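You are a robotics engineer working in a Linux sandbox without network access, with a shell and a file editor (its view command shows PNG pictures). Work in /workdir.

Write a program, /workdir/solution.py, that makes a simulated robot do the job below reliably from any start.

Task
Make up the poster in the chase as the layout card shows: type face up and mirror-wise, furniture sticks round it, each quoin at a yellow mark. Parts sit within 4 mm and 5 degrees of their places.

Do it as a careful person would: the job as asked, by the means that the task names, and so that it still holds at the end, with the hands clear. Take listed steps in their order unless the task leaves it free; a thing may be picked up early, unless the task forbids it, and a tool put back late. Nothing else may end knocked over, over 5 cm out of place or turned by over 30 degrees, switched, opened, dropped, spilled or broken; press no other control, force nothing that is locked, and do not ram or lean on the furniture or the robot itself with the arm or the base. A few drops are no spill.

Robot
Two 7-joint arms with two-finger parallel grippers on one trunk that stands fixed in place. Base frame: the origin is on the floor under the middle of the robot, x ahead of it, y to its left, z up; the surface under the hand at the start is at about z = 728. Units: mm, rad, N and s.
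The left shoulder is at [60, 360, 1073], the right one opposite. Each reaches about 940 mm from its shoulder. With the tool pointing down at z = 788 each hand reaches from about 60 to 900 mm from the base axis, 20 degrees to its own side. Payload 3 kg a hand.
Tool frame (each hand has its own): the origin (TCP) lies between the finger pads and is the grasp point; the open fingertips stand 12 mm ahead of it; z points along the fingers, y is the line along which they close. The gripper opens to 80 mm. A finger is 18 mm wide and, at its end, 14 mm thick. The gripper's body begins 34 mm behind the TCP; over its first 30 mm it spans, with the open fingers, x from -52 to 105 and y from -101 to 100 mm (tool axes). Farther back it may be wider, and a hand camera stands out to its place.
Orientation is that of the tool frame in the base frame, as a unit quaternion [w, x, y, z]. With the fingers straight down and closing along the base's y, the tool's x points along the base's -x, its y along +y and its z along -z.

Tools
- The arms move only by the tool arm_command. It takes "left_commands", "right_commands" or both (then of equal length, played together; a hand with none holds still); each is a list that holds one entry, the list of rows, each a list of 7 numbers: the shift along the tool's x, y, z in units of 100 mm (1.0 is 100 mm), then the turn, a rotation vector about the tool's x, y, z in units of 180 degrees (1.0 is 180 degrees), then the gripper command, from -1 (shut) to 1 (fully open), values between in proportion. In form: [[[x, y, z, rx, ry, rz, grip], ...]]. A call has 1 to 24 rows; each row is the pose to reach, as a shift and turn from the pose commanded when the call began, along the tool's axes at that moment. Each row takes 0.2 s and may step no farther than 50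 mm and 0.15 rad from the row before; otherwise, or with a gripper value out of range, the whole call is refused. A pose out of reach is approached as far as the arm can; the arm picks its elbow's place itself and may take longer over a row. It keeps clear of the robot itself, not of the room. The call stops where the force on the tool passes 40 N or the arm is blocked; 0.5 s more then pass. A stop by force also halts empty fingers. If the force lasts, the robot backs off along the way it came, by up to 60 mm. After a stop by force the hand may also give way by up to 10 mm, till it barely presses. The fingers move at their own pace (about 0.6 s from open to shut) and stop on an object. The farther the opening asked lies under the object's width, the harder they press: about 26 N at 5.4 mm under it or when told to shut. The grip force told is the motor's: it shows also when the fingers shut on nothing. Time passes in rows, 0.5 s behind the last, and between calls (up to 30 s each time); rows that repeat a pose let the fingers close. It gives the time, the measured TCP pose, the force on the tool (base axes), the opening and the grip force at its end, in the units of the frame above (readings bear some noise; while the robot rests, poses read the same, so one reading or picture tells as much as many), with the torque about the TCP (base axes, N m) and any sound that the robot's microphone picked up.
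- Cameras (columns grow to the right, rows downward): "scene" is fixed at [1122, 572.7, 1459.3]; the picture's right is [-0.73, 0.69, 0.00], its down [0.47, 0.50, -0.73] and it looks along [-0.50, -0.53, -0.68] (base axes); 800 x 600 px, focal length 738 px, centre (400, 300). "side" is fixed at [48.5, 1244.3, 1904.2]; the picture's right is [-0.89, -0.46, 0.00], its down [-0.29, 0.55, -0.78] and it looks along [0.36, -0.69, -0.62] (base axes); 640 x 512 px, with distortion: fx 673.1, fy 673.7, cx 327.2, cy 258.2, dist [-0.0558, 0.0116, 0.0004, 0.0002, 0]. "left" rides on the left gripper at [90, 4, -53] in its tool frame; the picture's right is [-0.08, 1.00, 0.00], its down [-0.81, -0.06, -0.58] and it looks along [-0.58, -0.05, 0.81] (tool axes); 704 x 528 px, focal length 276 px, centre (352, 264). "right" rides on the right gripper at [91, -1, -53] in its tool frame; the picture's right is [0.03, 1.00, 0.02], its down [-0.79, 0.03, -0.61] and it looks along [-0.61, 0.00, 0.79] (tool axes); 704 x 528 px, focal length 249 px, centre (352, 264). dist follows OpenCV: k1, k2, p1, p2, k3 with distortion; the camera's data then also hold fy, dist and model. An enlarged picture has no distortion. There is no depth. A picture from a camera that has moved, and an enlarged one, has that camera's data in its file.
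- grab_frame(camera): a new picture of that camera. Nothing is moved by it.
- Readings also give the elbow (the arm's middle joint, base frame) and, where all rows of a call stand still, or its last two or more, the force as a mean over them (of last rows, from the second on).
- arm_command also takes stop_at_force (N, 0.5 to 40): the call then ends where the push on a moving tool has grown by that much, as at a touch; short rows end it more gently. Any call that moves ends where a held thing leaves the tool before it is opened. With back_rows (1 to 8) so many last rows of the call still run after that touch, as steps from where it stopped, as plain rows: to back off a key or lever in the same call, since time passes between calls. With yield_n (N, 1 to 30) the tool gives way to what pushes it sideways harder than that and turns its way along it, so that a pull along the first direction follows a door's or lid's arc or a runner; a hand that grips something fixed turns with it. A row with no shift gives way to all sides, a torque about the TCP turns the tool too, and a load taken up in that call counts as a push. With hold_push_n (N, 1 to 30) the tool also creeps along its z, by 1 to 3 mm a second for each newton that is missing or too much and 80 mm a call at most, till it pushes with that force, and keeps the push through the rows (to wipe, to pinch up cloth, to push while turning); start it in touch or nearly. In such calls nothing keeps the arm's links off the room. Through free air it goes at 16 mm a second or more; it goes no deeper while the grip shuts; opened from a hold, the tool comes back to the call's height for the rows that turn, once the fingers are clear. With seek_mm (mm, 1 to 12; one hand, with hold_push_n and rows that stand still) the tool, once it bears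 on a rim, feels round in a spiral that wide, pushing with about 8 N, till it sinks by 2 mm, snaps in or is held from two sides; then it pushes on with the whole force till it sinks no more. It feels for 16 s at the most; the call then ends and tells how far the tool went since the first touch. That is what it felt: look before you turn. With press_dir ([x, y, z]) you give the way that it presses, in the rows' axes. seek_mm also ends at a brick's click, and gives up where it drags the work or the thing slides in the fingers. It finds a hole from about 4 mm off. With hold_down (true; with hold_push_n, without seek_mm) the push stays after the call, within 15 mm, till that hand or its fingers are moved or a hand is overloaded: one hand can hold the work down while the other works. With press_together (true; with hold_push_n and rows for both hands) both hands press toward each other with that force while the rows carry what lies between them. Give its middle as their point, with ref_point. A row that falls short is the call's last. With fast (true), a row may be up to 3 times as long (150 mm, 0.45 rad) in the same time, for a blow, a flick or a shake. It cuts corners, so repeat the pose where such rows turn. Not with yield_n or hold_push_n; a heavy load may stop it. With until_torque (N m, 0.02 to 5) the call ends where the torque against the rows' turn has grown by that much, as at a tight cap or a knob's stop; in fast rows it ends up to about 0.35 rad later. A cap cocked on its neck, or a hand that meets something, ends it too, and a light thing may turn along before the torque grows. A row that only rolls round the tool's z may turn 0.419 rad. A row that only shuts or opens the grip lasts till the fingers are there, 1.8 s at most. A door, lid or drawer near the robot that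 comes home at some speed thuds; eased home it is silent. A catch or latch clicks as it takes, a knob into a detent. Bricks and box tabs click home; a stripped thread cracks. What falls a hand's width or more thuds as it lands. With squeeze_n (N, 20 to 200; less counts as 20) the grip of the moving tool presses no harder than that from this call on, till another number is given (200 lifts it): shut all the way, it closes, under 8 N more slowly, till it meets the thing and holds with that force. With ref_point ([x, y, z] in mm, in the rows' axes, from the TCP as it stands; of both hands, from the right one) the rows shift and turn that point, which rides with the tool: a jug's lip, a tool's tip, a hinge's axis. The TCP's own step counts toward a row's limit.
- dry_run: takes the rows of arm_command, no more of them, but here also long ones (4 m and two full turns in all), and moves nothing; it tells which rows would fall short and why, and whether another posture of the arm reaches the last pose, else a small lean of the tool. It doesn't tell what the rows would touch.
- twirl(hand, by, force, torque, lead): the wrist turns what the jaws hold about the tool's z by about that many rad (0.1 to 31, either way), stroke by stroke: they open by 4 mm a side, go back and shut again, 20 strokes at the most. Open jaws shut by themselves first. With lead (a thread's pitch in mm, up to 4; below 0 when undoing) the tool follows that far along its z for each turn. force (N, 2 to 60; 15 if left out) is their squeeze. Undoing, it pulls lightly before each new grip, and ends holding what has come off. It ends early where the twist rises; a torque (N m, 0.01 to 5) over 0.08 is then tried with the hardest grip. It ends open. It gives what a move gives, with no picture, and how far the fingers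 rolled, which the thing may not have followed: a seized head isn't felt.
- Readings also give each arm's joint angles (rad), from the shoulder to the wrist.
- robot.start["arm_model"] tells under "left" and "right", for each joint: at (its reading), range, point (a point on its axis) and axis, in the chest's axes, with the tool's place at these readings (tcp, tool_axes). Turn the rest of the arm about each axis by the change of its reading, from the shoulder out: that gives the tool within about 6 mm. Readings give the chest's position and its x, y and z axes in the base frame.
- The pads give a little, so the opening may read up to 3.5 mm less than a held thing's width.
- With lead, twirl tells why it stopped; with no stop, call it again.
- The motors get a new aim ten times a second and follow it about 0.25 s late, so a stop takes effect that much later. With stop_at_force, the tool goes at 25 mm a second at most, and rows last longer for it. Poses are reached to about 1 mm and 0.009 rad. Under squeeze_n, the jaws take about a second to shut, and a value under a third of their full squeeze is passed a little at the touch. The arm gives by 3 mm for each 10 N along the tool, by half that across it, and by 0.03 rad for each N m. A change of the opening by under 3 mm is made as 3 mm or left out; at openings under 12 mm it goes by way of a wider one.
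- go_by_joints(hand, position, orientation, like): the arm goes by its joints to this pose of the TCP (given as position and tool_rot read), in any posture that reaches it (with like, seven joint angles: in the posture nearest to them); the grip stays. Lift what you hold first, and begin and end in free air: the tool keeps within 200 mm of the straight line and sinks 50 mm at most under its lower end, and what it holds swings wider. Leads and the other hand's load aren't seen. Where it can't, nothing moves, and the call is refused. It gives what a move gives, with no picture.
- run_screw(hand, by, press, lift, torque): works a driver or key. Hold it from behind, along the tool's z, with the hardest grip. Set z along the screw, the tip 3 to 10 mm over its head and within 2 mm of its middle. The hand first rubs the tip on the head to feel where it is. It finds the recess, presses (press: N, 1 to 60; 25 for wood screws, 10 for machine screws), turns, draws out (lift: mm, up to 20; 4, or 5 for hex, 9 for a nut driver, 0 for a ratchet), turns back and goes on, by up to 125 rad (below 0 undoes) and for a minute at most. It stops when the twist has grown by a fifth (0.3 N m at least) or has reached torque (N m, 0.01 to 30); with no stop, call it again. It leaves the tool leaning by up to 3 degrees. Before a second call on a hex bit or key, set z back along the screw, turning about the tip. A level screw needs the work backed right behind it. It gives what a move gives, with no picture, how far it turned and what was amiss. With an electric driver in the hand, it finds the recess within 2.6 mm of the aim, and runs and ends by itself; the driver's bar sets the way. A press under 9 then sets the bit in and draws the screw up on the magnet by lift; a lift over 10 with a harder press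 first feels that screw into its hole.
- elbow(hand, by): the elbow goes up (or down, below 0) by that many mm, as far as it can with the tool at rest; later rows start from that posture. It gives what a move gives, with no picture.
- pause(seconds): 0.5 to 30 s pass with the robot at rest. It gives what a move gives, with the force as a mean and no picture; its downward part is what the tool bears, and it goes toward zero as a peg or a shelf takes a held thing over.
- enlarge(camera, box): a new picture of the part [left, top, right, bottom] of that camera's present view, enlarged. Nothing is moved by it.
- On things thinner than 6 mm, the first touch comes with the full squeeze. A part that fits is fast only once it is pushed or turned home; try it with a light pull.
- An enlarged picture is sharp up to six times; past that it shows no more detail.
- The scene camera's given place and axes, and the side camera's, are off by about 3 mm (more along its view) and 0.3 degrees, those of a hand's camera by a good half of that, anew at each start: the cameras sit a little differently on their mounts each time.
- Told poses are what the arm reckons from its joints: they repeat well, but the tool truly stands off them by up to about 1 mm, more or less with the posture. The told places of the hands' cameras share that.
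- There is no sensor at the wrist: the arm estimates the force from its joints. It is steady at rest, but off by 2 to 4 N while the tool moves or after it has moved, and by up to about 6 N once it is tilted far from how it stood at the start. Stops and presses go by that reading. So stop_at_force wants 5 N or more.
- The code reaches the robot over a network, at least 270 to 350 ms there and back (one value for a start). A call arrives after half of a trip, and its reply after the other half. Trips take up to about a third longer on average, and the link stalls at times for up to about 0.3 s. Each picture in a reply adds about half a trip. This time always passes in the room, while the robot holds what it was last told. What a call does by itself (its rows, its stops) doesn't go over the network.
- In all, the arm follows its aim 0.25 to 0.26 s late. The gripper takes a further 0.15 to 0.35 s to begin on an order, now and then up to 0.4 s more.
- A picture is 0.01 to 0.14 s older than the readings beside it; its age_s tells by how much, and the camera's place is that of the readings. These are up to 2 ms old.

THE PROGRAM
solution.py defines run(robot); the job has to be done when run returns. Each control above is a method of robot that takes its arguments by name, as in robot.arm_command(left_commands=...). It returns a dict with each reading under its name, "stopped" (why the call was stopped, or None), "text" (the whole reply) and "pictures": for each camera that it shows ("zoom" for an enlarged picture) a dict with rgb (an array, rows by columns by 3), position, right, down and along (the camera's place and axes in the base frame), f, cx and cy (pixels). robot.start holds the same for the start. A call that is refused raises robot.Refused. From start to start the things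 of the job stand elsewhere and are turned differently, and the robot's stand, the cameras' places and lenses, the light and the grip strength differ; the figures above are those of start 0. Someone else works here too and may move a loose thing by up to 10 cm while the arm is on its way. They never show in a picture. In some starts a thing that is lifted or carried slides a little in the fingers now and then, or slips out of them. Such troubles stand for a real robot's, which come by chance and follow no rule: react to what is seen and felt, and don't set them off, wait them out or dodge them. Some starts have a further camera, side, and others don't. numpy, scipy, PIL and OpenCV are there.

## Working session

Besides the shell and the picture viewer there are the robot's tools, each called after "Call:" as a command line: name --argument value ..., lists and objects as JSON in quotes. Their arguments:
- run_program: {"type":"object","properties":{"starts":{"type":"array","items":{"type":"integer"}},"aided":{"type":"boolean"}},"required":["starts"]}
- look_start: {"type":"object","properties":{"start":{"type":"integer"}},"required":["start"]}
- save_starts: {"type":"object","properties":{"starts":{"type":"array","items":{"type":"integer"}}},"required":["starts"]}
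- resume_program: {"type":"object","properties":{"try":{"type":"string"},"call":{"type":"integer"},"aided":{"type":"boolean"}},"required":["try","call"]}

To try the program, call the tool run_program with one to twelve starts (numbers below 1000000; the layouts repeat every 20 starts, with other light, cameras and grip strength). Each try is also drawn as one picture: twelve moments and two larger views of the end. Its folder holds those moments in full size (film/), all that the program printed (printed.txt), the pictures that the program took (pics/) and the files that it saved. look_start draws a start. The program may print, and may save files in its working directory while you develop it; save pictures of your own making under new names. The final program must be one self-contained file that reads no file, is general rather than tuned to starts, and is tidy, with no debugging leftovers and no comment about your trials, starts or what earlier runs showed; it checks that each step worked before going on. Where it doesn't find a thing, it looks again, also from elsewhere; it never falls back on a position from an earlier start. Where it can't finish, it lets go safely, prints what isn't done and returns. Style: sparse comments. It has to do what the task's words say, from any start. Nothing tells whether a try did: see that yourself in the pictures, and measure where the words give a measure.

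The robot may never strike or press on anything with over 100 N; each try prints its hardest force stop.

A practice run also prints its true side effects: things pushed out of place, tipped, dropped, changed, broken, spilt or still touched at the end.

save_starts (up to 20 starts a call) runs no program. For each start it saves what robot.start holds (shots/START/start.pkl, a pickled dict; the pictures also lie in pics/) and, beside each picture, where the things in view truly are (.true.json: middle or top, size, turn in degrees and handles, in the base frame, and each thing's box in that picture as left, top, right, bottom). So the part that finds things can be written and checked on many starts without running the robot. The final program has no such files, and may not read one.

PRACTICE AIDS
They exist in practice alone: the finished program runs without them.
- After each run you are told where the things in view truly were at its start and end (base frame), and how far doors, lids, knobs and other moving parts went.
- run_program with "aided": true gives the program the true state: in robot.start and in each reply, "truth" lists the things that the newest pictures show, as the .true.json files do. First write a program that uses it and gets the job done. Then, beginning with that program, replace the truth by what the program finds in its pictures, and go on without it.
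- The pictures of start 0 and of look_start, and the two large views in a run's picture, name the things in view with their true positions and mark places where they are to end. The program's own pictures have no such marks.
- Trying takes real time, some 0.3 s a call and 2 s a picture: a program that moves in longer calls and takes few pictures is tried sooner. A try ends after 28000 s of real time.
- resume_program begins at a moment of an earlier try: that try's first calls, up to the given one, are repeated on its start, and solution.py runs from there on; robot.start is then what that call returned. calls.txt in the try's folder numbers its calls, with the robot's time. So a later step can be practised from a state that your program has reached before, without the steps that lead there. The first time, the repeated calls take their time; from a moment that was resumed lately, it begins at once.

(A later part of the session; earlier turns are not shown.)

Call:
run_program --starts '[40040,41141,42242,43343,44444,45545,46646,47747,48848,49949,50050,51151]'

```text
start 40040: the program ran to its end; ended at 1353 s after 602 calls; force stops 0; side effects: none; picture: runs/044_start40040/film.png
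truly, at the start (base frame, mm): wide furniture stick middle [829.0, -285.0, 742.0], turned -96.0 degrees; wide furniture stick middle [682.0, -183.0, 742.0], turned -89.0 degrees; poster letter t middle [615.0, 319.0, 745.0], turned -101.0 degrees; poster letter n middle [615.0, 209.0, 745.0], turned -94.0 degrees; poster letter i middle [502.0, -61.0, 745.0], turned 21.0 degrees; poster letter r middle [556.0, 260.0, 745.0], turned -157.0 degrees; poster letter p middle [539.0, 318.0, 745.0], turned -78.0 degrees; star ornament middle [530.0, 396.0, 745.0], turned 92.0 degrees; poster letter e middle [611.0, 382.0, 745.0], turned 76.0 degrees; poster letter l middle [700.0, 202.0, 745.0], turned -54.0 degrees; poster letter a middle [718.0, 279.0, 745.0], turned 94.0 degrees; poster letter s middle [495.0, 217.0, 745.0], turned 13.0 degrees; thick brass rule middle [633.0, -180.0, 745.0], turned 100.0 degrees; narrow furniture stick middle [670.0, -313.0, 742.0], turned -152.0 degrees; narrow furniture stick middle [574.0, -201.0, 742.0], turned -86.0 degrees; poster quoin middle [713.0, 401.0, 742.0], turned -10.0 degrees
truly, at the end (base frame, mm): wide furniture stick middle [722.0, 48.0, 748.0], turned -86.0 degrees; wide furniture stick middle [657.0, 124.0, 748.0], turned -176.0 degrees; poster letter t middle [687.0, 101.0, 751.0], turned -86.0 degrees; poster letter n middle [689.0, 70.0, 751.0], turned -86.0 degrees; poster letter i middle [691.0, 46.0, 751.0], turned 94.0 degrees; poster letter r middle [692.0, 22.0, 751.0], turned -86.0 degrees; poster letter p middle [694.0, -9.0, 751.0], turned -86.0 degrees; star ornament middle [639.0, 101.0, 751.0], turned -86.0 degrees; poster letter e middle [641.0, 75.0, 751.0], turned -86.0 degrees; poster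 letter l middle [643.0, 49.0, 751.0], turned -86.0 degrees; poster letter a middle [645.0, 19.0, 751.0], turned -86.0 degrees; poster letter s middle [647.0, -12.0, 751.0], turned -86.0 degrees; thick brass rule middle [667.0, 45.0, 751.0], turned 94.0 degrees; narrow furniture stick middle [670.0, -313.0, 742.0], turned -152.0 degrees; narrow furniture stick middle [616.0, 39.0, 748.0], turned 94.0 degrees; poster quoin middle [668.0, -45.0, 748.0], turned -176.0 degrees
Setback: the wide has moved
Setback: the narrow has moved
Setback: the narrow has moved
Setback: the narrow has moved
Setback: the narrow has moved
Setback: the narrow has moved
Setback: the narrow has moved
Setback: the narrow has moved
Setback: the narrow has moved
Setback: the narrow has moved
Setback: the narrow has moved
Setback: the narrow has moved
Setback: the narrow has moved
Not done: right stick

start 41141: the program ran to its end; ended at 994 s after 434 calls; force stops 0; side effects: none; picture: runs/044_start41141/film.png
truly, at the start (base frame, mm): wide furniture stick middle [678.0, -263.0, 731.0], turned 153.0 degrees; wide furniture stick middle [667.0, -180.0, 731.0], turned 159.0 degrees; poster letter t middle [517.0, 246.0, 735.0], turned 110.0 degrees; poster letter n middle [663.0, 184.0, 735.0], turned -152.0 degrees; poster letter i middle [676.0, 246.0, 735.0], turned 28.0 degrees; poster letter r middle [440.0, -164.0, 735.0], turned -110.0 degrees; poster letter p middle [427.0, 311.0, 735.0], turned 74.0 degrees; star ornament middle [627.0, 250.0, 735.0], turned 7.0 degrees; poster letter e middle [501.0, 175.0, 735.0], turned 69.0 degrees; poster letter l middle [425.0, 181.0, 735.0], turned 82.0 degrees; poster letter a middle [562.0, 167.0, 735.0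], turned 3.0 degrees; poster letter s middle [500.0, 313.0, 735.0], turned -20.0 degrees; thick brass rule middle [576.0, -265.0, 735.0], turned -85.0 degrees; narrow furniture stick middle [521.0, -291.0, 731.0], turned -91.0 degrees; narrow furniture stick middle [473.0, -231.0, 731.0], turned -104.0 degrees; poster quoin middle [582.0, 358.0, 732.0], turned -12.0 degrees
truly, at the end (base frame, mm): wide furniture stick middle [579.0, 82.0, 737.0], turned -2.0 degrees; wide furniture stick middle [635.0, 0.0, 737.0], turned 88.0 degrees; poster letter t middle [606.0, 56.0, 741.0], turned -92.0 degrees; poster letter n middle [605.0, 25.0, 741.0], turned -92.0 degrees; poster letter i middle [604.0, 1.0, 741.0], turned 88.0 degrees; poster letter r middle [602.0, -23.0, 741.0], turned -92.0 degrees; poster letter p middle [601.0, -53.0, 741.0], turned -92.0 degrees; star ornament middle [558.0, 61.0, 741.0], turned -92.0 degrees; poster letter e middle [557.0, 35.0, 741.0], turned -92.0 degrees; poster letter l middle [556.0, 9.0, 741.0], turned -93.0 degrees; poster letter a middle [555.0, -21.0, 741.0], turned -93.0 degrees; poster letter s middle [553.0, -52.0, 741.0], turned -93.0 degrees; thick brass rule middle [580.0, 2.0, 741.0], turned -92.0 degrees; narrow furniture stick middle [571.0, -74.0, 737.0], turned -2.0 degrees; narrow furniture stick middle [528.0, 4.0, 737.0], turned -92.0 degrees; poster quoin middle [571.0, -89.0, 738.0], turned 177.0 degrees
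Setback: the wide has moved
Setback: stopped in row 9 (left hand): the held thing left the tool; the commanded pose is now the measured one
Setback: the sort S is not seen in its place
The forme is made up.

start 42242: the program ran to its end; ended at 1004 s after 447 calls; force stops 0; side effects: none; picture: runs/044_start42242/film.png
truly, at the start (base frame, mm): wide furniture stick middle [520.0, -302.0, 729.0], turned -94.0 degrees; wide furniture stick middle [605.0, -319.0, 729.0], turned -131.0 degrees; poster letter t middle [775.0, -133.0, 733.0], turned -63.0 degrees; poster letter n middle [481.0, 4.0, 733.0], turned 47.0 degrees; poster letter i middle [474.0, 108.0, 733.0], turned -71.0 degrees; poster letter r middle [704.0, 173.0, 733.0], turned 106.0 degrees; poster letter p middle [598.0, 271.0, 733.0], turned 172.0 degrees; star ornament middle [680.0, 61.0, 733.0], turned 160.0 degrees; poster letter e middle [595.0, 58.0, 733.0], turned -108.0 degrees; poster letter l middle [786.0, -59.0, 733.0], turned -43.0 degrees; poster letter a middle [556.0, 122.0, 733.0], turned 96.0 degrees; poster letter s middle [694.0, 235.0, 733.0], turned -94.0 degrees; thick brass rule middle [695.0, -321.0, 733.0], turned 88.0 degrees; narrow furniture stick middle [802.0, -283.0, 729.0], turned -128.0 degrees; narrow furniture stick middle [606.0, -461.0, 729.0], turned -1.0 degrees; poster quoin middle [488.0, -103.0, 730.0], turned 99.0 degrees
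truly, at the end (base frame, mm): wide furniture stick middle [629.0, -13.0, 735.0], turned 2.0 degrees; wide furniture stick middle [693.0, -91.0, 735.0], turned -88.0 degrees; poster letter t middle [659.0, -37.0, 739.0], turned -88.0 degrees; poster letter n middle [660.0, -68.0, 739.0], turned -88.0 degrees; poster letter i middle [661.0, -92.0, 739.0], turned -88.0 degrees; poster letter r middle [662.0, -116.0, 739.0], turned -88.0 degrees; poster letter p middle [663.0, -146.0, 739.0], turned -88.0 degrees; star ornament middle [611.0, -36.0, 739.0], turned -88.0 degrees; poster letter e middle [612.0, -62.0, 739.0], turned -88.0 degrees; poster letter l middle [613.0, -88.0, 739.0], turned -88.0 degrees; poster letter a middle [614.0, -117.0, 739.0], turned -88.0 degrees; poster letter s middle [615.0, -148.0, 739.0], turned -88.0 degrees; thick brass rule middle [637.0, -93.0, 739.0], turned -88.0 degrees; narrow furniture stick middle [634.0, -169.0, 735.0], turned -178.0 degrees; narrow furniture stick middle [586.0, -95.0, 735.0], turned -88.0 degrees; poster quoin middle [636.0, -184.0, 736.0], turned -177.0 degrees
Setback: stopped in row 11 (left hand): the held thing left the tool; the commanded pose is now the measured one
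Setback: the I has moved
Setback: stopped in row 4 (right hand): the held thing left the tool; the commanded pose is now the measured one
The forme is made up.

start 43343: the program ran to its end; ended at 884 s after 397 calls; force stops 0; side effects: none; picture: runs/044_start43343/film.png
truly, at the start (base frame, mm): wide furniture stick middle [682.0, -274.0, 732.0], turned -79.0 degrees; wide furniture stick middle [633.0, -344.0, 732.0], turned -96.0 degrees; poster letter t middle [534.0, 92.0, 735.0], turned 92.0 degrees; poster letter n middle [406.0, 201.0, 735.0], turned 156.0 degrees; poster letter i middle [654.0, 179.0, 735.0], turned -111.0 degrees; poster letter r middle [513.0, 205.0, 735.0], turned -33.0 degrees; poster letter p middle [433.0, 11.0, 735.0], turned -16.0 degrees; star ornament middle [560.0, 294.0, 735.0], turned 108.0 degrees; poster letter e middle [518.0, 347.0, 735.0], turned -67.0 degrees; poster letter l middle [419.0, 310.0, 735.0], turned 102.0 degrees; poster letter a middle [643.0, 104.0, 735.0], turned 52.0 degrees; poster letter s middle [424.0, -146.0, 735.0], turned -122.0 degrees; thick brass rule middle [591.0, -280.0, 735.0], turned -119.0 degrees; narrow furniture stick middle [748.0, -375.0, 732.0], turned -97.0 degrees; narrow furniture stick middle [461.0, -320.0, 732.0], turned -96.0 degrees; poster quoin middle [425.0, 113.0, 732.0], turned -33.0 degrees
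truly, at the end (base frame, mm): wide furniture stick middle [629.0, -64.0, 738.0], turned 90.0 degrees; wide furniture stick middle [570.0, 17.0, 738.0], turned 0.0 degrees; poster letter t middle [598.0, -9.0, 741.0], turned -90.0 degrees; poster letter n middle [598.0, -40.0, 741.0], turned -90.0 degrees; poster letter i middle [597.0, -64.0, 741.0], turned 90.0 degrees; poster letter r middle [597.0, -88.0, 741.0], turned -90.0 degrees; poster letter p middle [597.0, -118.0, 741.0], turned -90.0 degrees; star ornament middle [550.0, -6.0, 741.0], turned -90.0 degrees; poster letter e middle [550.0, -31.0, 741.0], turned -90.0 degrees; poster letter l middle [549.0, -58.0, 741.0], turned -90.0 degrees; poster letter a middle [549.0, -87.0, 741.0], turned -90.0 degrees; poster letter s middle [549.0, -118.0, 741.0], turned -90.0 degrees; thick brass rule middle [573.0, -64.0, 741.0], turned -90.0 degrees; narrow furniture stick middle [567.0, -139.0, 738.0], turned 180.0 degrees; narrow furniture stick middle [522.0, -63.0, 738.0], turned 90.0 degrees; poster quoin middle [569.0, -154.0, 738.0], turned -1.0 degrees
Setback: the wide has moved
The forme is made up.

start 44444: the program ran to its end; ended at 945 s after 411 calls; force stops 0; side effects: none; picture: runs/044_start44444/film.png
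truly, at the start (base frame, mm): wide furniture stick middle [756.0, -233.0, 730.0], turned -92.0 degrees; wide furniture stick middle [556.0, -285.0, 730.0], turned 105.0 degrees; poster letter t middle [796.0, 24.0, 734.0], turned -163.0 degrees; poster letter n middle [566.0, 307.0, 734.0], turned 95.0 degrees; poster letter i middle [579.0, 200.0, 734.0], turned -125.0 degrees; poster letter r middle [671.0, 239.0, 734.0], turned 126.0 degrees; poster letter p middle [502.0, 424.0, 734.0], turned -71.0 degrees; star ornament middle [462.0, 281.0, 734.0], turned -99.0 degrees; poster letter e middle [484.0, 202.0, 734.0], turned -147.0 degrees; poster letter l middle [467.0, -276.0, 734.0], turned 78.0 degrees; poster letter a middle [774.0, 272.0, 734.0], turned 150.0 degrees; poster letter s middle [500.0, -193.0, 734.0], turned 177.0 degrees; thick brass rule middle [697.0, -360.0, 734.0], turned 19.0 degrees; narrow furniture stick middle [606.0, -244.0, 730.0], turned -97.0 degrees; narrow furniture stick middle [686.0, -193.0, 730.0], turned -100.0 degrees; poster quoin middle [671.0, 415.0, 731.0], turned -90.0 degrees
truly, at the end (base frame, mm): wide furniture stick middle [639.0, 49.0, 736.0], turned -69.0 degrees; wide furniture stick middle [554.0, 103.0, 736.0], turned 21.0 degrees; poster letter t middle [590.0, 89.0, 740.0], turned -69.0 degrees; poster letter n middle [601.0, 60.0, 740.0], turned -69.0 degrees; poster letter i middle [609.0, 37.0, 740.0], turned -69.0 degrees; poster letter r middle [618.0, 16.0, 740.0], turned -69.0 degrees; poster letter p middle [628.0, -13.0, 740.0], turned -69.0 degrees; star ornament middle [544.0, 75.0, 740.0], turned -69.0 degrees; poster letter e middle [553.0, 51.0, 740.0], turned -69.0 degrees; poster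 letter l middle [562.0, 26.0, 740.0], turned -69.0 degrees; poster letter a middle [573.0, -1.0, 740.0], turned -69.0 degrees; poster letter s middle [584.0, -30.0, 740.0], turned -69.0 degrees; thick brass rule middle [587.0, 29.0, 740.0], turned -69.0 degrees; narrow furniture stick middle [538.0, 11.0, 736.0], turned -70.0 degrees; narrow furniture stick middle [609.0, -44.0, 736.0], turned -159.0 degrees; poster quoin middle [524.0, 5.0, 737.0], turned 110.0 degrees
Setback: the sort A is not seen in its place
The forme is made up.

start 45545: the program ran to its end; ended at 1127 s after 512 calls; force stops 0; side effects: none; picture: runs/044_start45545/film.png
truly, at the start (base frame, mm): wide furniture stick middle [612.0, -258.0, 746.0], turned 110.0 degrees; wide furniture stick middle [563.0, -309.0, 746.0], turned 91.0 degrees; poster letter t middle [640.0, 208.0, 749.0], turned 76.0 degrees; poster letter n middle [783.0, 262.0, 749.0], turned -41.0 degrees; poster letter i middle [521.0, 266.0, 749.0], turned 86.0 degrees; poster letter r middle [602.0, 288.0, 749.0], turned 32.0 degrees; poster letter p middle [750.0, 178.0, 749.0], turned -2.0 degrees; star ornament middle [442.0, -241.0, 749.0], turned 20.0 degrees; poster letter e middle [519.0, 422.0, 749.0], turned -126.0 degrees; poster letter l middle [438.0, 326.0, 749.0], turned 114.0 degrees; poster letter a middle [452.0, -164.0, 749.0], turned 66.0 degrees; poster letter s middle [436.0, 234.0, 749.0], turned -92.0 degrees; thick brass rule middle [770.0, 1.0, 749.0], turned -62.0 degrees; narrow furniture stick middle [755.0, -164.0, 746.0], turned 90.0 degrees; narrow furniture stick middle [691.0, -256.0, 746.0], turned 82.0 degrees; poster quoin middle [488.0, 358.0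, 746.0], turned 159.0 degrees
truly, at the end (base frame, mm): wide furniture stick middle [658.0, -5.0, 752.0], turned 104.0 degrees; wide furniture stick middle [580.0, 58.0, 752.0], turned -166.0 degrees; poster letter t middle [614.0, 41.0, 755.0], turned -76.0 degrees; poster letter n middle [621.0, 10.0, 755.0], turned -76.0 degrees; poster letter i middle [627.0, -13.0, 755.0], turned -76.0 degrees; poster letter r middle [633.0, -36.0, 755.0], turned -76.0 degrees; poster letter p middle [640.0, -66.0, 755.0], turned -76.0 degrees; star ornament middle [567.0, 31.0, 755.0], turned -76.0 degrees; poster letter e middle [573.0, 7.0, 755.0], turned -76.0 degrees; poster letter l middle [579.0, -19.0, 755.0], turned -76.0 degrees; poster letter a middle [586.0, -48.0, 755.0], turned -76.0 degrees; poster letter s middle [594.0, -78.0, 755.0], turned -76.0 degrees; thick brass rule middle [604.0, -19.0, 755.0], turned -76.0 degrees; narrow furniture stick middle [617.0, -94.0, 752.0], turned 14.0 degrees; narrow furniture stick middle [554.0, -31.0, 752.0], turned 104.0 degrees; poster quoin middle [540.0, -34.0, 752.0], turned -76.0 degrees
Setback: stopped in row 8 (left hand): the held thing left the tool; the commanded pose is now the measured one
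Setback: the N has moved
Setback: no room for the fingers at the rule
Setback: the star has moved
Setback: stopped in row 13 (left hand): the held thing left the tool; the commanded pose is now the measured one
Setback: stopped in row 3 (left hand): the held thing left the tool; the commanded pose is now the measured one
The forme is made up.

start 46646: the program ran to its end; ended at 1246 s after 503 calls; force stops 0; side effects: none; picture: runs/044_start46646/film.png
truly, at the start (base frame, mm): wide furniture stick middle [701.0, -196.0, 747.0], turned -80.0 degrees; wide furniture stick middle [591.0, -245.0, 747.0], turned -88.0 degrees; poster letter t middle [559.0, 223.0, 751.0], turned -60.0 degrees; poster letter n middle [541.0, 423.0, 751.0], turned 96.0 degrees; poster letter i middle [776.0, 260.0, 751.0], turned -94.0 degrees; poster letter r middle [850.0, 292.0, 751.0], turned -162.0 degrees; poster letter p middle [680.0, 324.0, 751.0], turned 87.0 degrees; star ornament middle [635.0, 427.0, 751.0], turned -146.0 degrees; poster letter e middle [630.0, 203.0, 751.0], turned 0.0 degrees; poster letter l middle [432.0, 197.0, 751.0], turned -13.0 degrees; poster letter a middle [690.0, 229.0, 751.0], turned -132.0 degrees; poster letter s middle [406.0, -218.0, 751.0], turned -34.0 degrees; thick brass rule middle [496.0, -179.0, 751.0], turned 92.0 degrees; narrow furniture stick middle [551.0, -193.0, 747.0], turned -98.0 degrees; narrow furniture stick middle [633.0, -168.0, 747.0], turned 101.0 degrees; poster quoin middle [387.0, -49.0, 748.0], turned -136.0 degrees
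truly, at the end (base frame, mm): wide furniture stick middle [650.0, 36.0, 753.0], turned -94.0 degrees; wide furniture stick middle [597.0, 121.0, 753.0], turned 176.0 degrees; poster letter t middle [623.0, 94.0, 757.0], turned -94.0 degrees; poster letter n middle [621.0, 63.0, 757.0], turned -94.0 degrees; poster letter i middle [619.0, 38.0, 757.0], turned 86.0 degrees; poster letter r middle [617.0, 15.0, 757.0], turned -94.0 degrees; poster letter p middle [615.0, -16.0, 757.0], turned -94.0 degrees; star ornament middle [575.0, 100.0, 757.0], turned -94.0 degrees; poster letter e middle [574.0, 74.0, 757.0], turned -94.0 degrees; poster letter l middle [572.0, 48.0, 757.0], turned -94.0 degrees; poster letter a middle [569.0, 19.0, 757.0], turned -94.0 degrees; poster letter s middle [567.0, -12.0, 757.0], turned -94.0 degrees; thick brass rule middle [595.0, 41.0, 757.0], turned 86.0 degrees; narrow furniture stick middle [544.0, 44.0, 753.0], turned -94.0 degrees; narrow furniture stick middle [584.0, -35.0, 753.0], turned 175.0 degrees; poster quoin middle [583.0, -50.0, 754.0], turned 176.0 degrees
Setback: the T has moved
Setback: stopped in row 3 (right hand): the held thing left the tool; the commanded pose is now the measured one
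The forme is made up.

start 47747: the program ran to its end; ended at 1431 s after 602 calls; force stops 0; side effects: none; picture: runs/044_start47747/film.png
truly, at the start (base frame, mm): wide furniture stick middle [889.0, -346.0, 740.0], turned -105.0 degrees; wide furniture stick middle [733.0, -260.0, 740.0], turned 93.0 degrees; poster letter t middle [617.0, -423.0, 743.0], turned 138.0 degrees; poster letter n middle [747.0, 160.0, 743.0], turned 138.0 degrees; poster letter i middle [553.0, 261.0, 743.0], turned -43.0 degrees; poster letter r middle [528.0, -96.0, 743.0], turned 67.0 degrees; poster letter p middle [642.0, 383.0, 743.0], turned -84.0 degrees; star ornament middle [675.0, 293.0, 743.0], turned 158.0 degrees; poster letter e middle [672.0, 180.0, 743.0], turned 135.0 degrees; poster letter l middle [541.0, 69.0, 743.0], turned 112.0 degrees; poster letter a middle [808.0, 217.0, 743.0], turned 133.0 degrees; poster letter s middle [820.0, 31.0, 743.0], turned 177.0 degrees; thick brass rule middle [644.0, -267.0, 743.0], turned -100.0 degrees; narrow furniture stick middle [684.0, -290.0, 740.0], turned -88.0 degrees; narrow furniture stick middle [605.0, -246.0, 740.0], turned -85.0 degrees; poster quoin middle [548.0, -301.0, 740.0], turned -150.0 degrees
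truly, at the end (base frame, mm): wide furniture stick middle [753.0, -10.0, 746.0], turned 96.0 degrees; wide furniture stick middle [685.0, 64.0, 746.0], turned 6.0 degrees; poster letter t middle [716.0, 42.0, 749.0], turned -84.0 degrees; poster letter n middle [719.0, 11.0, 749.0], turned -84.0 degrees; poster letter i middle [722.0, -13.0, 749.0], turned -84.0 degrees; poster letter r middle [725.0, -36.0, 749.0], turned -84.0 degrees; poster letter p middle [728.0, -67.0, 749.0], turned -84.0 degrees; star ornament middle [668.0, 39.0, 749.0], turned -84.0 degrees; poster letter e middle [671.0, 14.0, 749.0], turned -84.0 degrees; poster letter l middle [674.0, -12.0, 749.0], turned -84.0 degrees; poster letter a middle [677.0, -42.0, 749.0], turned -84.0 degrees; poster letter s middle [680.0, -73.0, 749.0], turned -84.0 degrees; thick brass rule middle [698.0, -15.0, 749.0], turned -84.0 degrees; narrow furniture stick middle [683.0, -288.0, 740.0], turned -88.0 degrees; narrow furniture stick middle [647.0, -23.0, 746.0], turned 96.0 degrees; poster quoin middle [632.0, -23.0, 746.0], turned -84.0 degrees
Setback: the arm fell short
Setback: stopped in row 9 (left hand): the held thing left the tool; the commanded pose is now the measured one
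Not done: right stick

start 48848: the program ran to its end; ended at 1145 s after 503 calls; force stops 0; side effects: none; picture: runs/044_start48848/film.png
truly, at the start (base frame, mm): wide furniture stick middle [597.0, -219.0, 744.0], turned 88.0 degrees; wide furniture stick middle [667.0, -229.0, 744.0], turned -108.0 degrees; poster letter t middle [688.0, 261.0, 747.0], turned -83.0 degrees; poster letter n middle [393.0, 313.0, 747.0], turned 43.0 degrees; poster letter i middle [621.0, 371.0, 747.0], turned 140.0 degrees; poster letter r middle [548.0, 301.0, 747.0], turned -168.0 degrees; poster letter p middle [491.0, -312.0, 747.0], turned 15.0 degrees; star ornament middle [579.0, 221.0, 747.0], turned -18.0 degrees; poster letter e middle [460.0, 217.0, 747.0], turned 22.0 degrees; poster letter l middle [764.0, -40.0, 747.0], turned -157.0 degrees; poster letter a middle [484.0, 309.0, 747.0], turned -75.0 degrees; poster letter s middle [435.0, 80.0, 747.0], turned -101.0 degrees; thick brass rule middle [556.0, -119.0, 747.0], turned 11.0 degrees; narrow furniture stick middle [734.0, -233.0, 744.0], turned 89.0 degrees; narrow furniture stick middle [533.0, -239.0, 744.0], turned -86.0 degrees; poster quoin middle [420.0, -105.0, 744.0], turned 65.0 degrees
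truly, at the end (base frame, mm): wide furniture stick middle [614.0, 125.0, 750.0], turned -7.0 degrees; wide furniture stick middle [663.0, 38.0, 750.0], turned -97.0 degrees; poster letter t middle [638.0, 97.0, 753.0], turned -97.0 degrees; poster letter n middle [634.0, 66.0, 753.0], turned -97.0 degrees; poster letter i middle [631.0, 42.0, 753.0], turned 83.0 degrees; poster letter r middle [628.0, 19.0, 753.0], turned -97.0 degrees; poster letter p middle [625.0, -12.0, 753.0], turned -97.0 degrees; star ornament middle [591.0, 105.0, 753.0], turned -97.0 degrees; poster letter e middle [588.0, 80.0, 753.0], turned -97.0 degrees; poster letter l middle [585.0, 54.0, 753.0], turned -97.0 degrees; poster letter a middle [581.0, 25.0, 753.0], turned -97.0 degrees; poster letter s middle [577.0, -6.0, 753.0], turned -97.0 degrees; thick brass rule middle [608.0, 45.0, 753.0], turned 83.0 degrees; narrow furniture stick middle [593.0, -30.0, 750.0], turned 173.0 degrees; narrow furniture stick middle [557.0, 52.0, 750.0], turned -97.0 degrees; poster quoin middle [542.0, 53.0, 750.0], turned -97.0 degrees
Setback: stopped in row 5 (left hand): the held thing left the tool; the commanded pose is now the measured one
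Setback: stopped in row 10 (left hand): the held thing left the tool; the commanded pose is now the measured one
Setback: stopped in row 7 (left hand): the held thing left the tool; the commanded pose is now the measured one
The forme is made up.

start 49949: the program ran to its end; ended at 812 s after 367 calls; force stops 0; side effects: none; picture: runs/044_start49949/film.png
truly, at the start (base frame, mm): wide furniture stick middle [749.0, -246.0, 728.0], turned 76.0 degrees; wide furniture stick middle [590.0, -221.0, 728.0], turned 102.0 degrees; poster letter t middle [428.0, 267.0, 732.0], turned 170.0 degrees; poster letter n middle [432.0, 201.0, 732.0], turned -129.0 degrees; poster letter i middle [670.0, 329.0, 732.0], turned -144.0 degrees; poster letter r middle [601.0, 167.0, 732.0], turned 69.0 degrees; poster letter p middle [408.0, 431.0, 732.0], turned 136.0 degrees; star ornament middle [532.0, 152.0, 732.0], turned -179.0 degrees; poster letter e middle [737.0, 292.0, 732.0], turned -40.0 degrees; poster letter l middle [588.0, 312.0, 732.0], turned -30.0 degrees; poster letter a middle [438.0, -176.0, 732.0], turned 54.0 degrees; poster letter s middle [476.0, -256.0, 732.0], turned -107.0 degrees; thick brass rule middle [534.0, -244.0, 732.0], turned 105.0 degrees; narrow furniture stick middle [647.0, -272.0, 728.0], turned 85.0 degrees; narrow furniture stick middle [437.0, 26.0, 728.0], turned -60.0 degrees; poster quoin middle [524.0, 348.0, 728.0], turned -37.0 degrees
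truly, at the end (base frame, mm): wide furniture stick middle [666.0, 6.0, 734.0], turned 94.0 degrees; wide furniture stick middle [601.0, 83.0, 734.0], turned -176.0 degrees; poster letter t middle [631.0, 59.0, 738.0], turned -86.0 degrees; poster letter n middle [633.0, 28.0, 738.0], turned -86.0 degrees; poster letter i middle [634.0, 4.0, 738.0], turned 94.0 degrees; poster letter r middle [636.0, -19.0, 738.0], turned -86.0 degrees; poster letter p middle [638.0, -50.0, 738.0], turned -86.0 degrees; star ornament middle [583.0, 59.0, 738.0], turned -86.0 degrees; poster letter e middle [584.0, 33.0, 738.0], turned -86.0 degrees; poster letter l middle [586.0, 7.0, 738.0], turned -86.0 degrees; poster letter a middle [588.0, -23.0, 738.0], turned -86.0 degrees; poster letter s middle [590.0, -53.0, 738.0], turned -86.0 degrees; thick brass rule middle [610.0, 3.0, 738.0], turned 94.0 degrees; narrow furniture stick middle [610.0, -73.0, 734.0], turned 4.0 degrees; narrow furniture stick middle [559.0, 0.0, 734.0], turned 94.0 degrees; poster quoin middle [544.0, -2.0, 734.0], turned -87.0 degrees
The forme is made up.

start 50050: the program ran to its end; ended at 899 s after 400 calls; force stops 0; side effects: none; picture: runs/044_start50050/film.png
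truly, at the start (base frame, mm): wide furniture stick middle [734.0, -128.0, 730.0], turned -83.0 degrees; wide furniture stick middle [650.0, -173.0, 730.0], turned -113.0 degrees; poster letter t middle [554.0, -355.0, 734.0], turned 154.0 degrees; poster letter n middle [460.0, 255.0, 734.0], turned -116.0 degrees; poster letter i middle [717.0, 269.0, 734.0], turned 51.0 degrees; poster letter r middle [562.0, 319.0, 734.0], turned 61.0 degrees; poster letter p middle [589.0, 428.0, 734.0], turned -9.0 degrees; star ornament middle [552.0, 247.0, 734.0], turned 68.0 degrees; poster letter e middle [457.0, 315.0, 734.0], turned 2.0 degrees; poster letter l middle [648.0, 202.0, 734.0], turned 65.0 degrees; poster letter a middle [466.0, 459.0, 734.0], turned -11.0 degrees; poster letter s middle [444.0, 25.0, 734.0], turned -13.0 degrees; thick brass rule middle [595.0, -188.0, 734.0], turned -94.0 degrees; narrow furniture stick middle [542.0, -232.0, 730.0], turned -90.0 degrees; narrow furniture stick middle [425.0, -199.0, 730.0], turned -92.0 degrees; poster quoin middle [417.0, -66.0, 730.0], turned -157.0 degrees
truly, at the end (base frame, mm): wide furniture stick middle [654.0, 43.0, 736.0], turned 87.0 degrees; wide furniture stick middle [599.0, 126.0, 736.0], turned 177.0 degrees; poster letter t middle [626.0, 100.0, 740.0], turned -93.0 degrees; poster letter n middle [624.0, 69.0, 740.0], turned -93.0 degrees; poster letter i middle [623.0, 44.0, 740.0], turned -93.0 degrees; poster letter r middle [621.0, 21.0, 740.0], turned -93.0 degrees; poster letter p middle [620.0, -10.0, 740.0], turned -93.0 degrees; star ornament middle [578.0, 105.0, 740.0], turned -93.0 degrees; poster letter e middle [577.0, 79.0, 740.0], turned -93.0 degrees; poster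 letter l middle [575.0, 53.0, 740.0], turned -93.0 degrees; poster letter a middle [573.0, 24.0, 740.0], turned -93.0 degrees; poster letter s middle [571.0, -7.0, 740.0], turned -94.0 degrees; thick brass rule middle [599.0, 46.0, 740.0], turned -93.0 degrees; narrow furniture stick middle [589.0, -30.0, 736.0], turned 176.0 degrees; narrow furniture stick middle [547.0, 49.0, 736.0], turned -93.0 degrees; poster quoin middle [532.0, 50.0, 736.0], turned 86.0 degrees
Setback: stopped in row 3 (right hand): the held thing left the tool; the commanded pose is now the measured one
The forme is made up.

start 51151: the program ran to its end; ended at 926 s after 411 calls; force stops 1, the hardest at 40 N; side effects: none; picture: runs/044_start51151/film.png
truly, at the start (base frame, mm): wide furniture stick middle [705.0, -180.0, 741.0], turned 83.0 degrees; wide furniture stick middle [526.0, -398.0, 741.0], turned 48.0 degrees; poster letter t middle [433.0, -249.0, 745.0], turned 166.0 degrees; poster letter n middle [627.0, 386.0, 745.0], turned 44.0 degrees; poster letter i middle [470.0, 184.0, 745.0], turned -66.0 degrees; poster letter r middle [465.0, 249.0, 745.0], turned 75.0 degrees; poster letter p middle [461.0, 414.0, 745.0], turned -92.0 degrees; star ornament middle [416.0, 344.0, 745.0], turned 108.0 degrees; poster letter e middle [627.0, 225.0, 745.0], turned 112.0 degrees; poster letter l middle [544.0, 297.0, 745.0], turned 83.0 degrees; poster letter a middle [724.0, 329.0, 745.0], turned -86.0 degrees; poster letter s middle [709.0, 117.0, 745.0], turned -108.0 degrees; thick brass rule middle [623.0, -203.0, 745.0], turned 95.0 degrees; narrow furniture stick middle [556.0, -233.0, 741.0], turned -77.0 degrees; narrow furniture stick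 middle [501.0, -228.0, 741.0], turned -78.0 degrees; poster quoin middle [395.0, -87.0, 742.0], turned 75.0 degrees
truly, at the end (base frame, mm): wide furniture stick middle [609.0, 33.0, 747.0], turned 100.0 degrees; wide furniture stick middle [536.0, 102.0, 747.0], turned 10.0 degrees; poster letter t middle [569.0, 82.0, 751.0], turned -80.0 degrees; poster letter n middle [574.0, 52.0, 751.0], turned -80.0 degrees; poster letter i middle [578.0, 27.0, 751.0], turned -80.0 degrees; poster letter r middle [582.0, 4.0, 751.0], turned -80.0 degrees; poster letter p middle [587.0, -26.0, 751.0], turned -80.0 degrees; star ornament middle [521.0, 76.0, 751.0], turned -80.0 degrees; poster letter e middle [525.0, 51.0, 751.0], turned -80.0 degrees; poster letter l middle [530.0, 25.0, 751.0], turned -80.0 degrees; poster letter a middle [535.0, -4.0, 751.0], turned -80.0 degrees; poster letter s middle [540.0, -34.0, 751.0], turned -80.0 degrees; thick brass rule middle [554.0, 24.0, 751.0], turned 100.0 degrees; narrow furniture stick middle [562.0, -52.0, 747.0], turned -170.0 degrees; narrow furniture stick middle [503.0, 15.0, 747.0], turned 100.0 degrees; poster quoin middle [489.0, 12.0, 748.0], turned 101.0 degrees
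Setback: stopped in row 5 (left hand): the held thing left the tool; the commanded pose is now the measured one
Setback: stopped in row 4 (left hand): the held thing left the tool; the commanded pose is now the measured one
The forme is made up.
```

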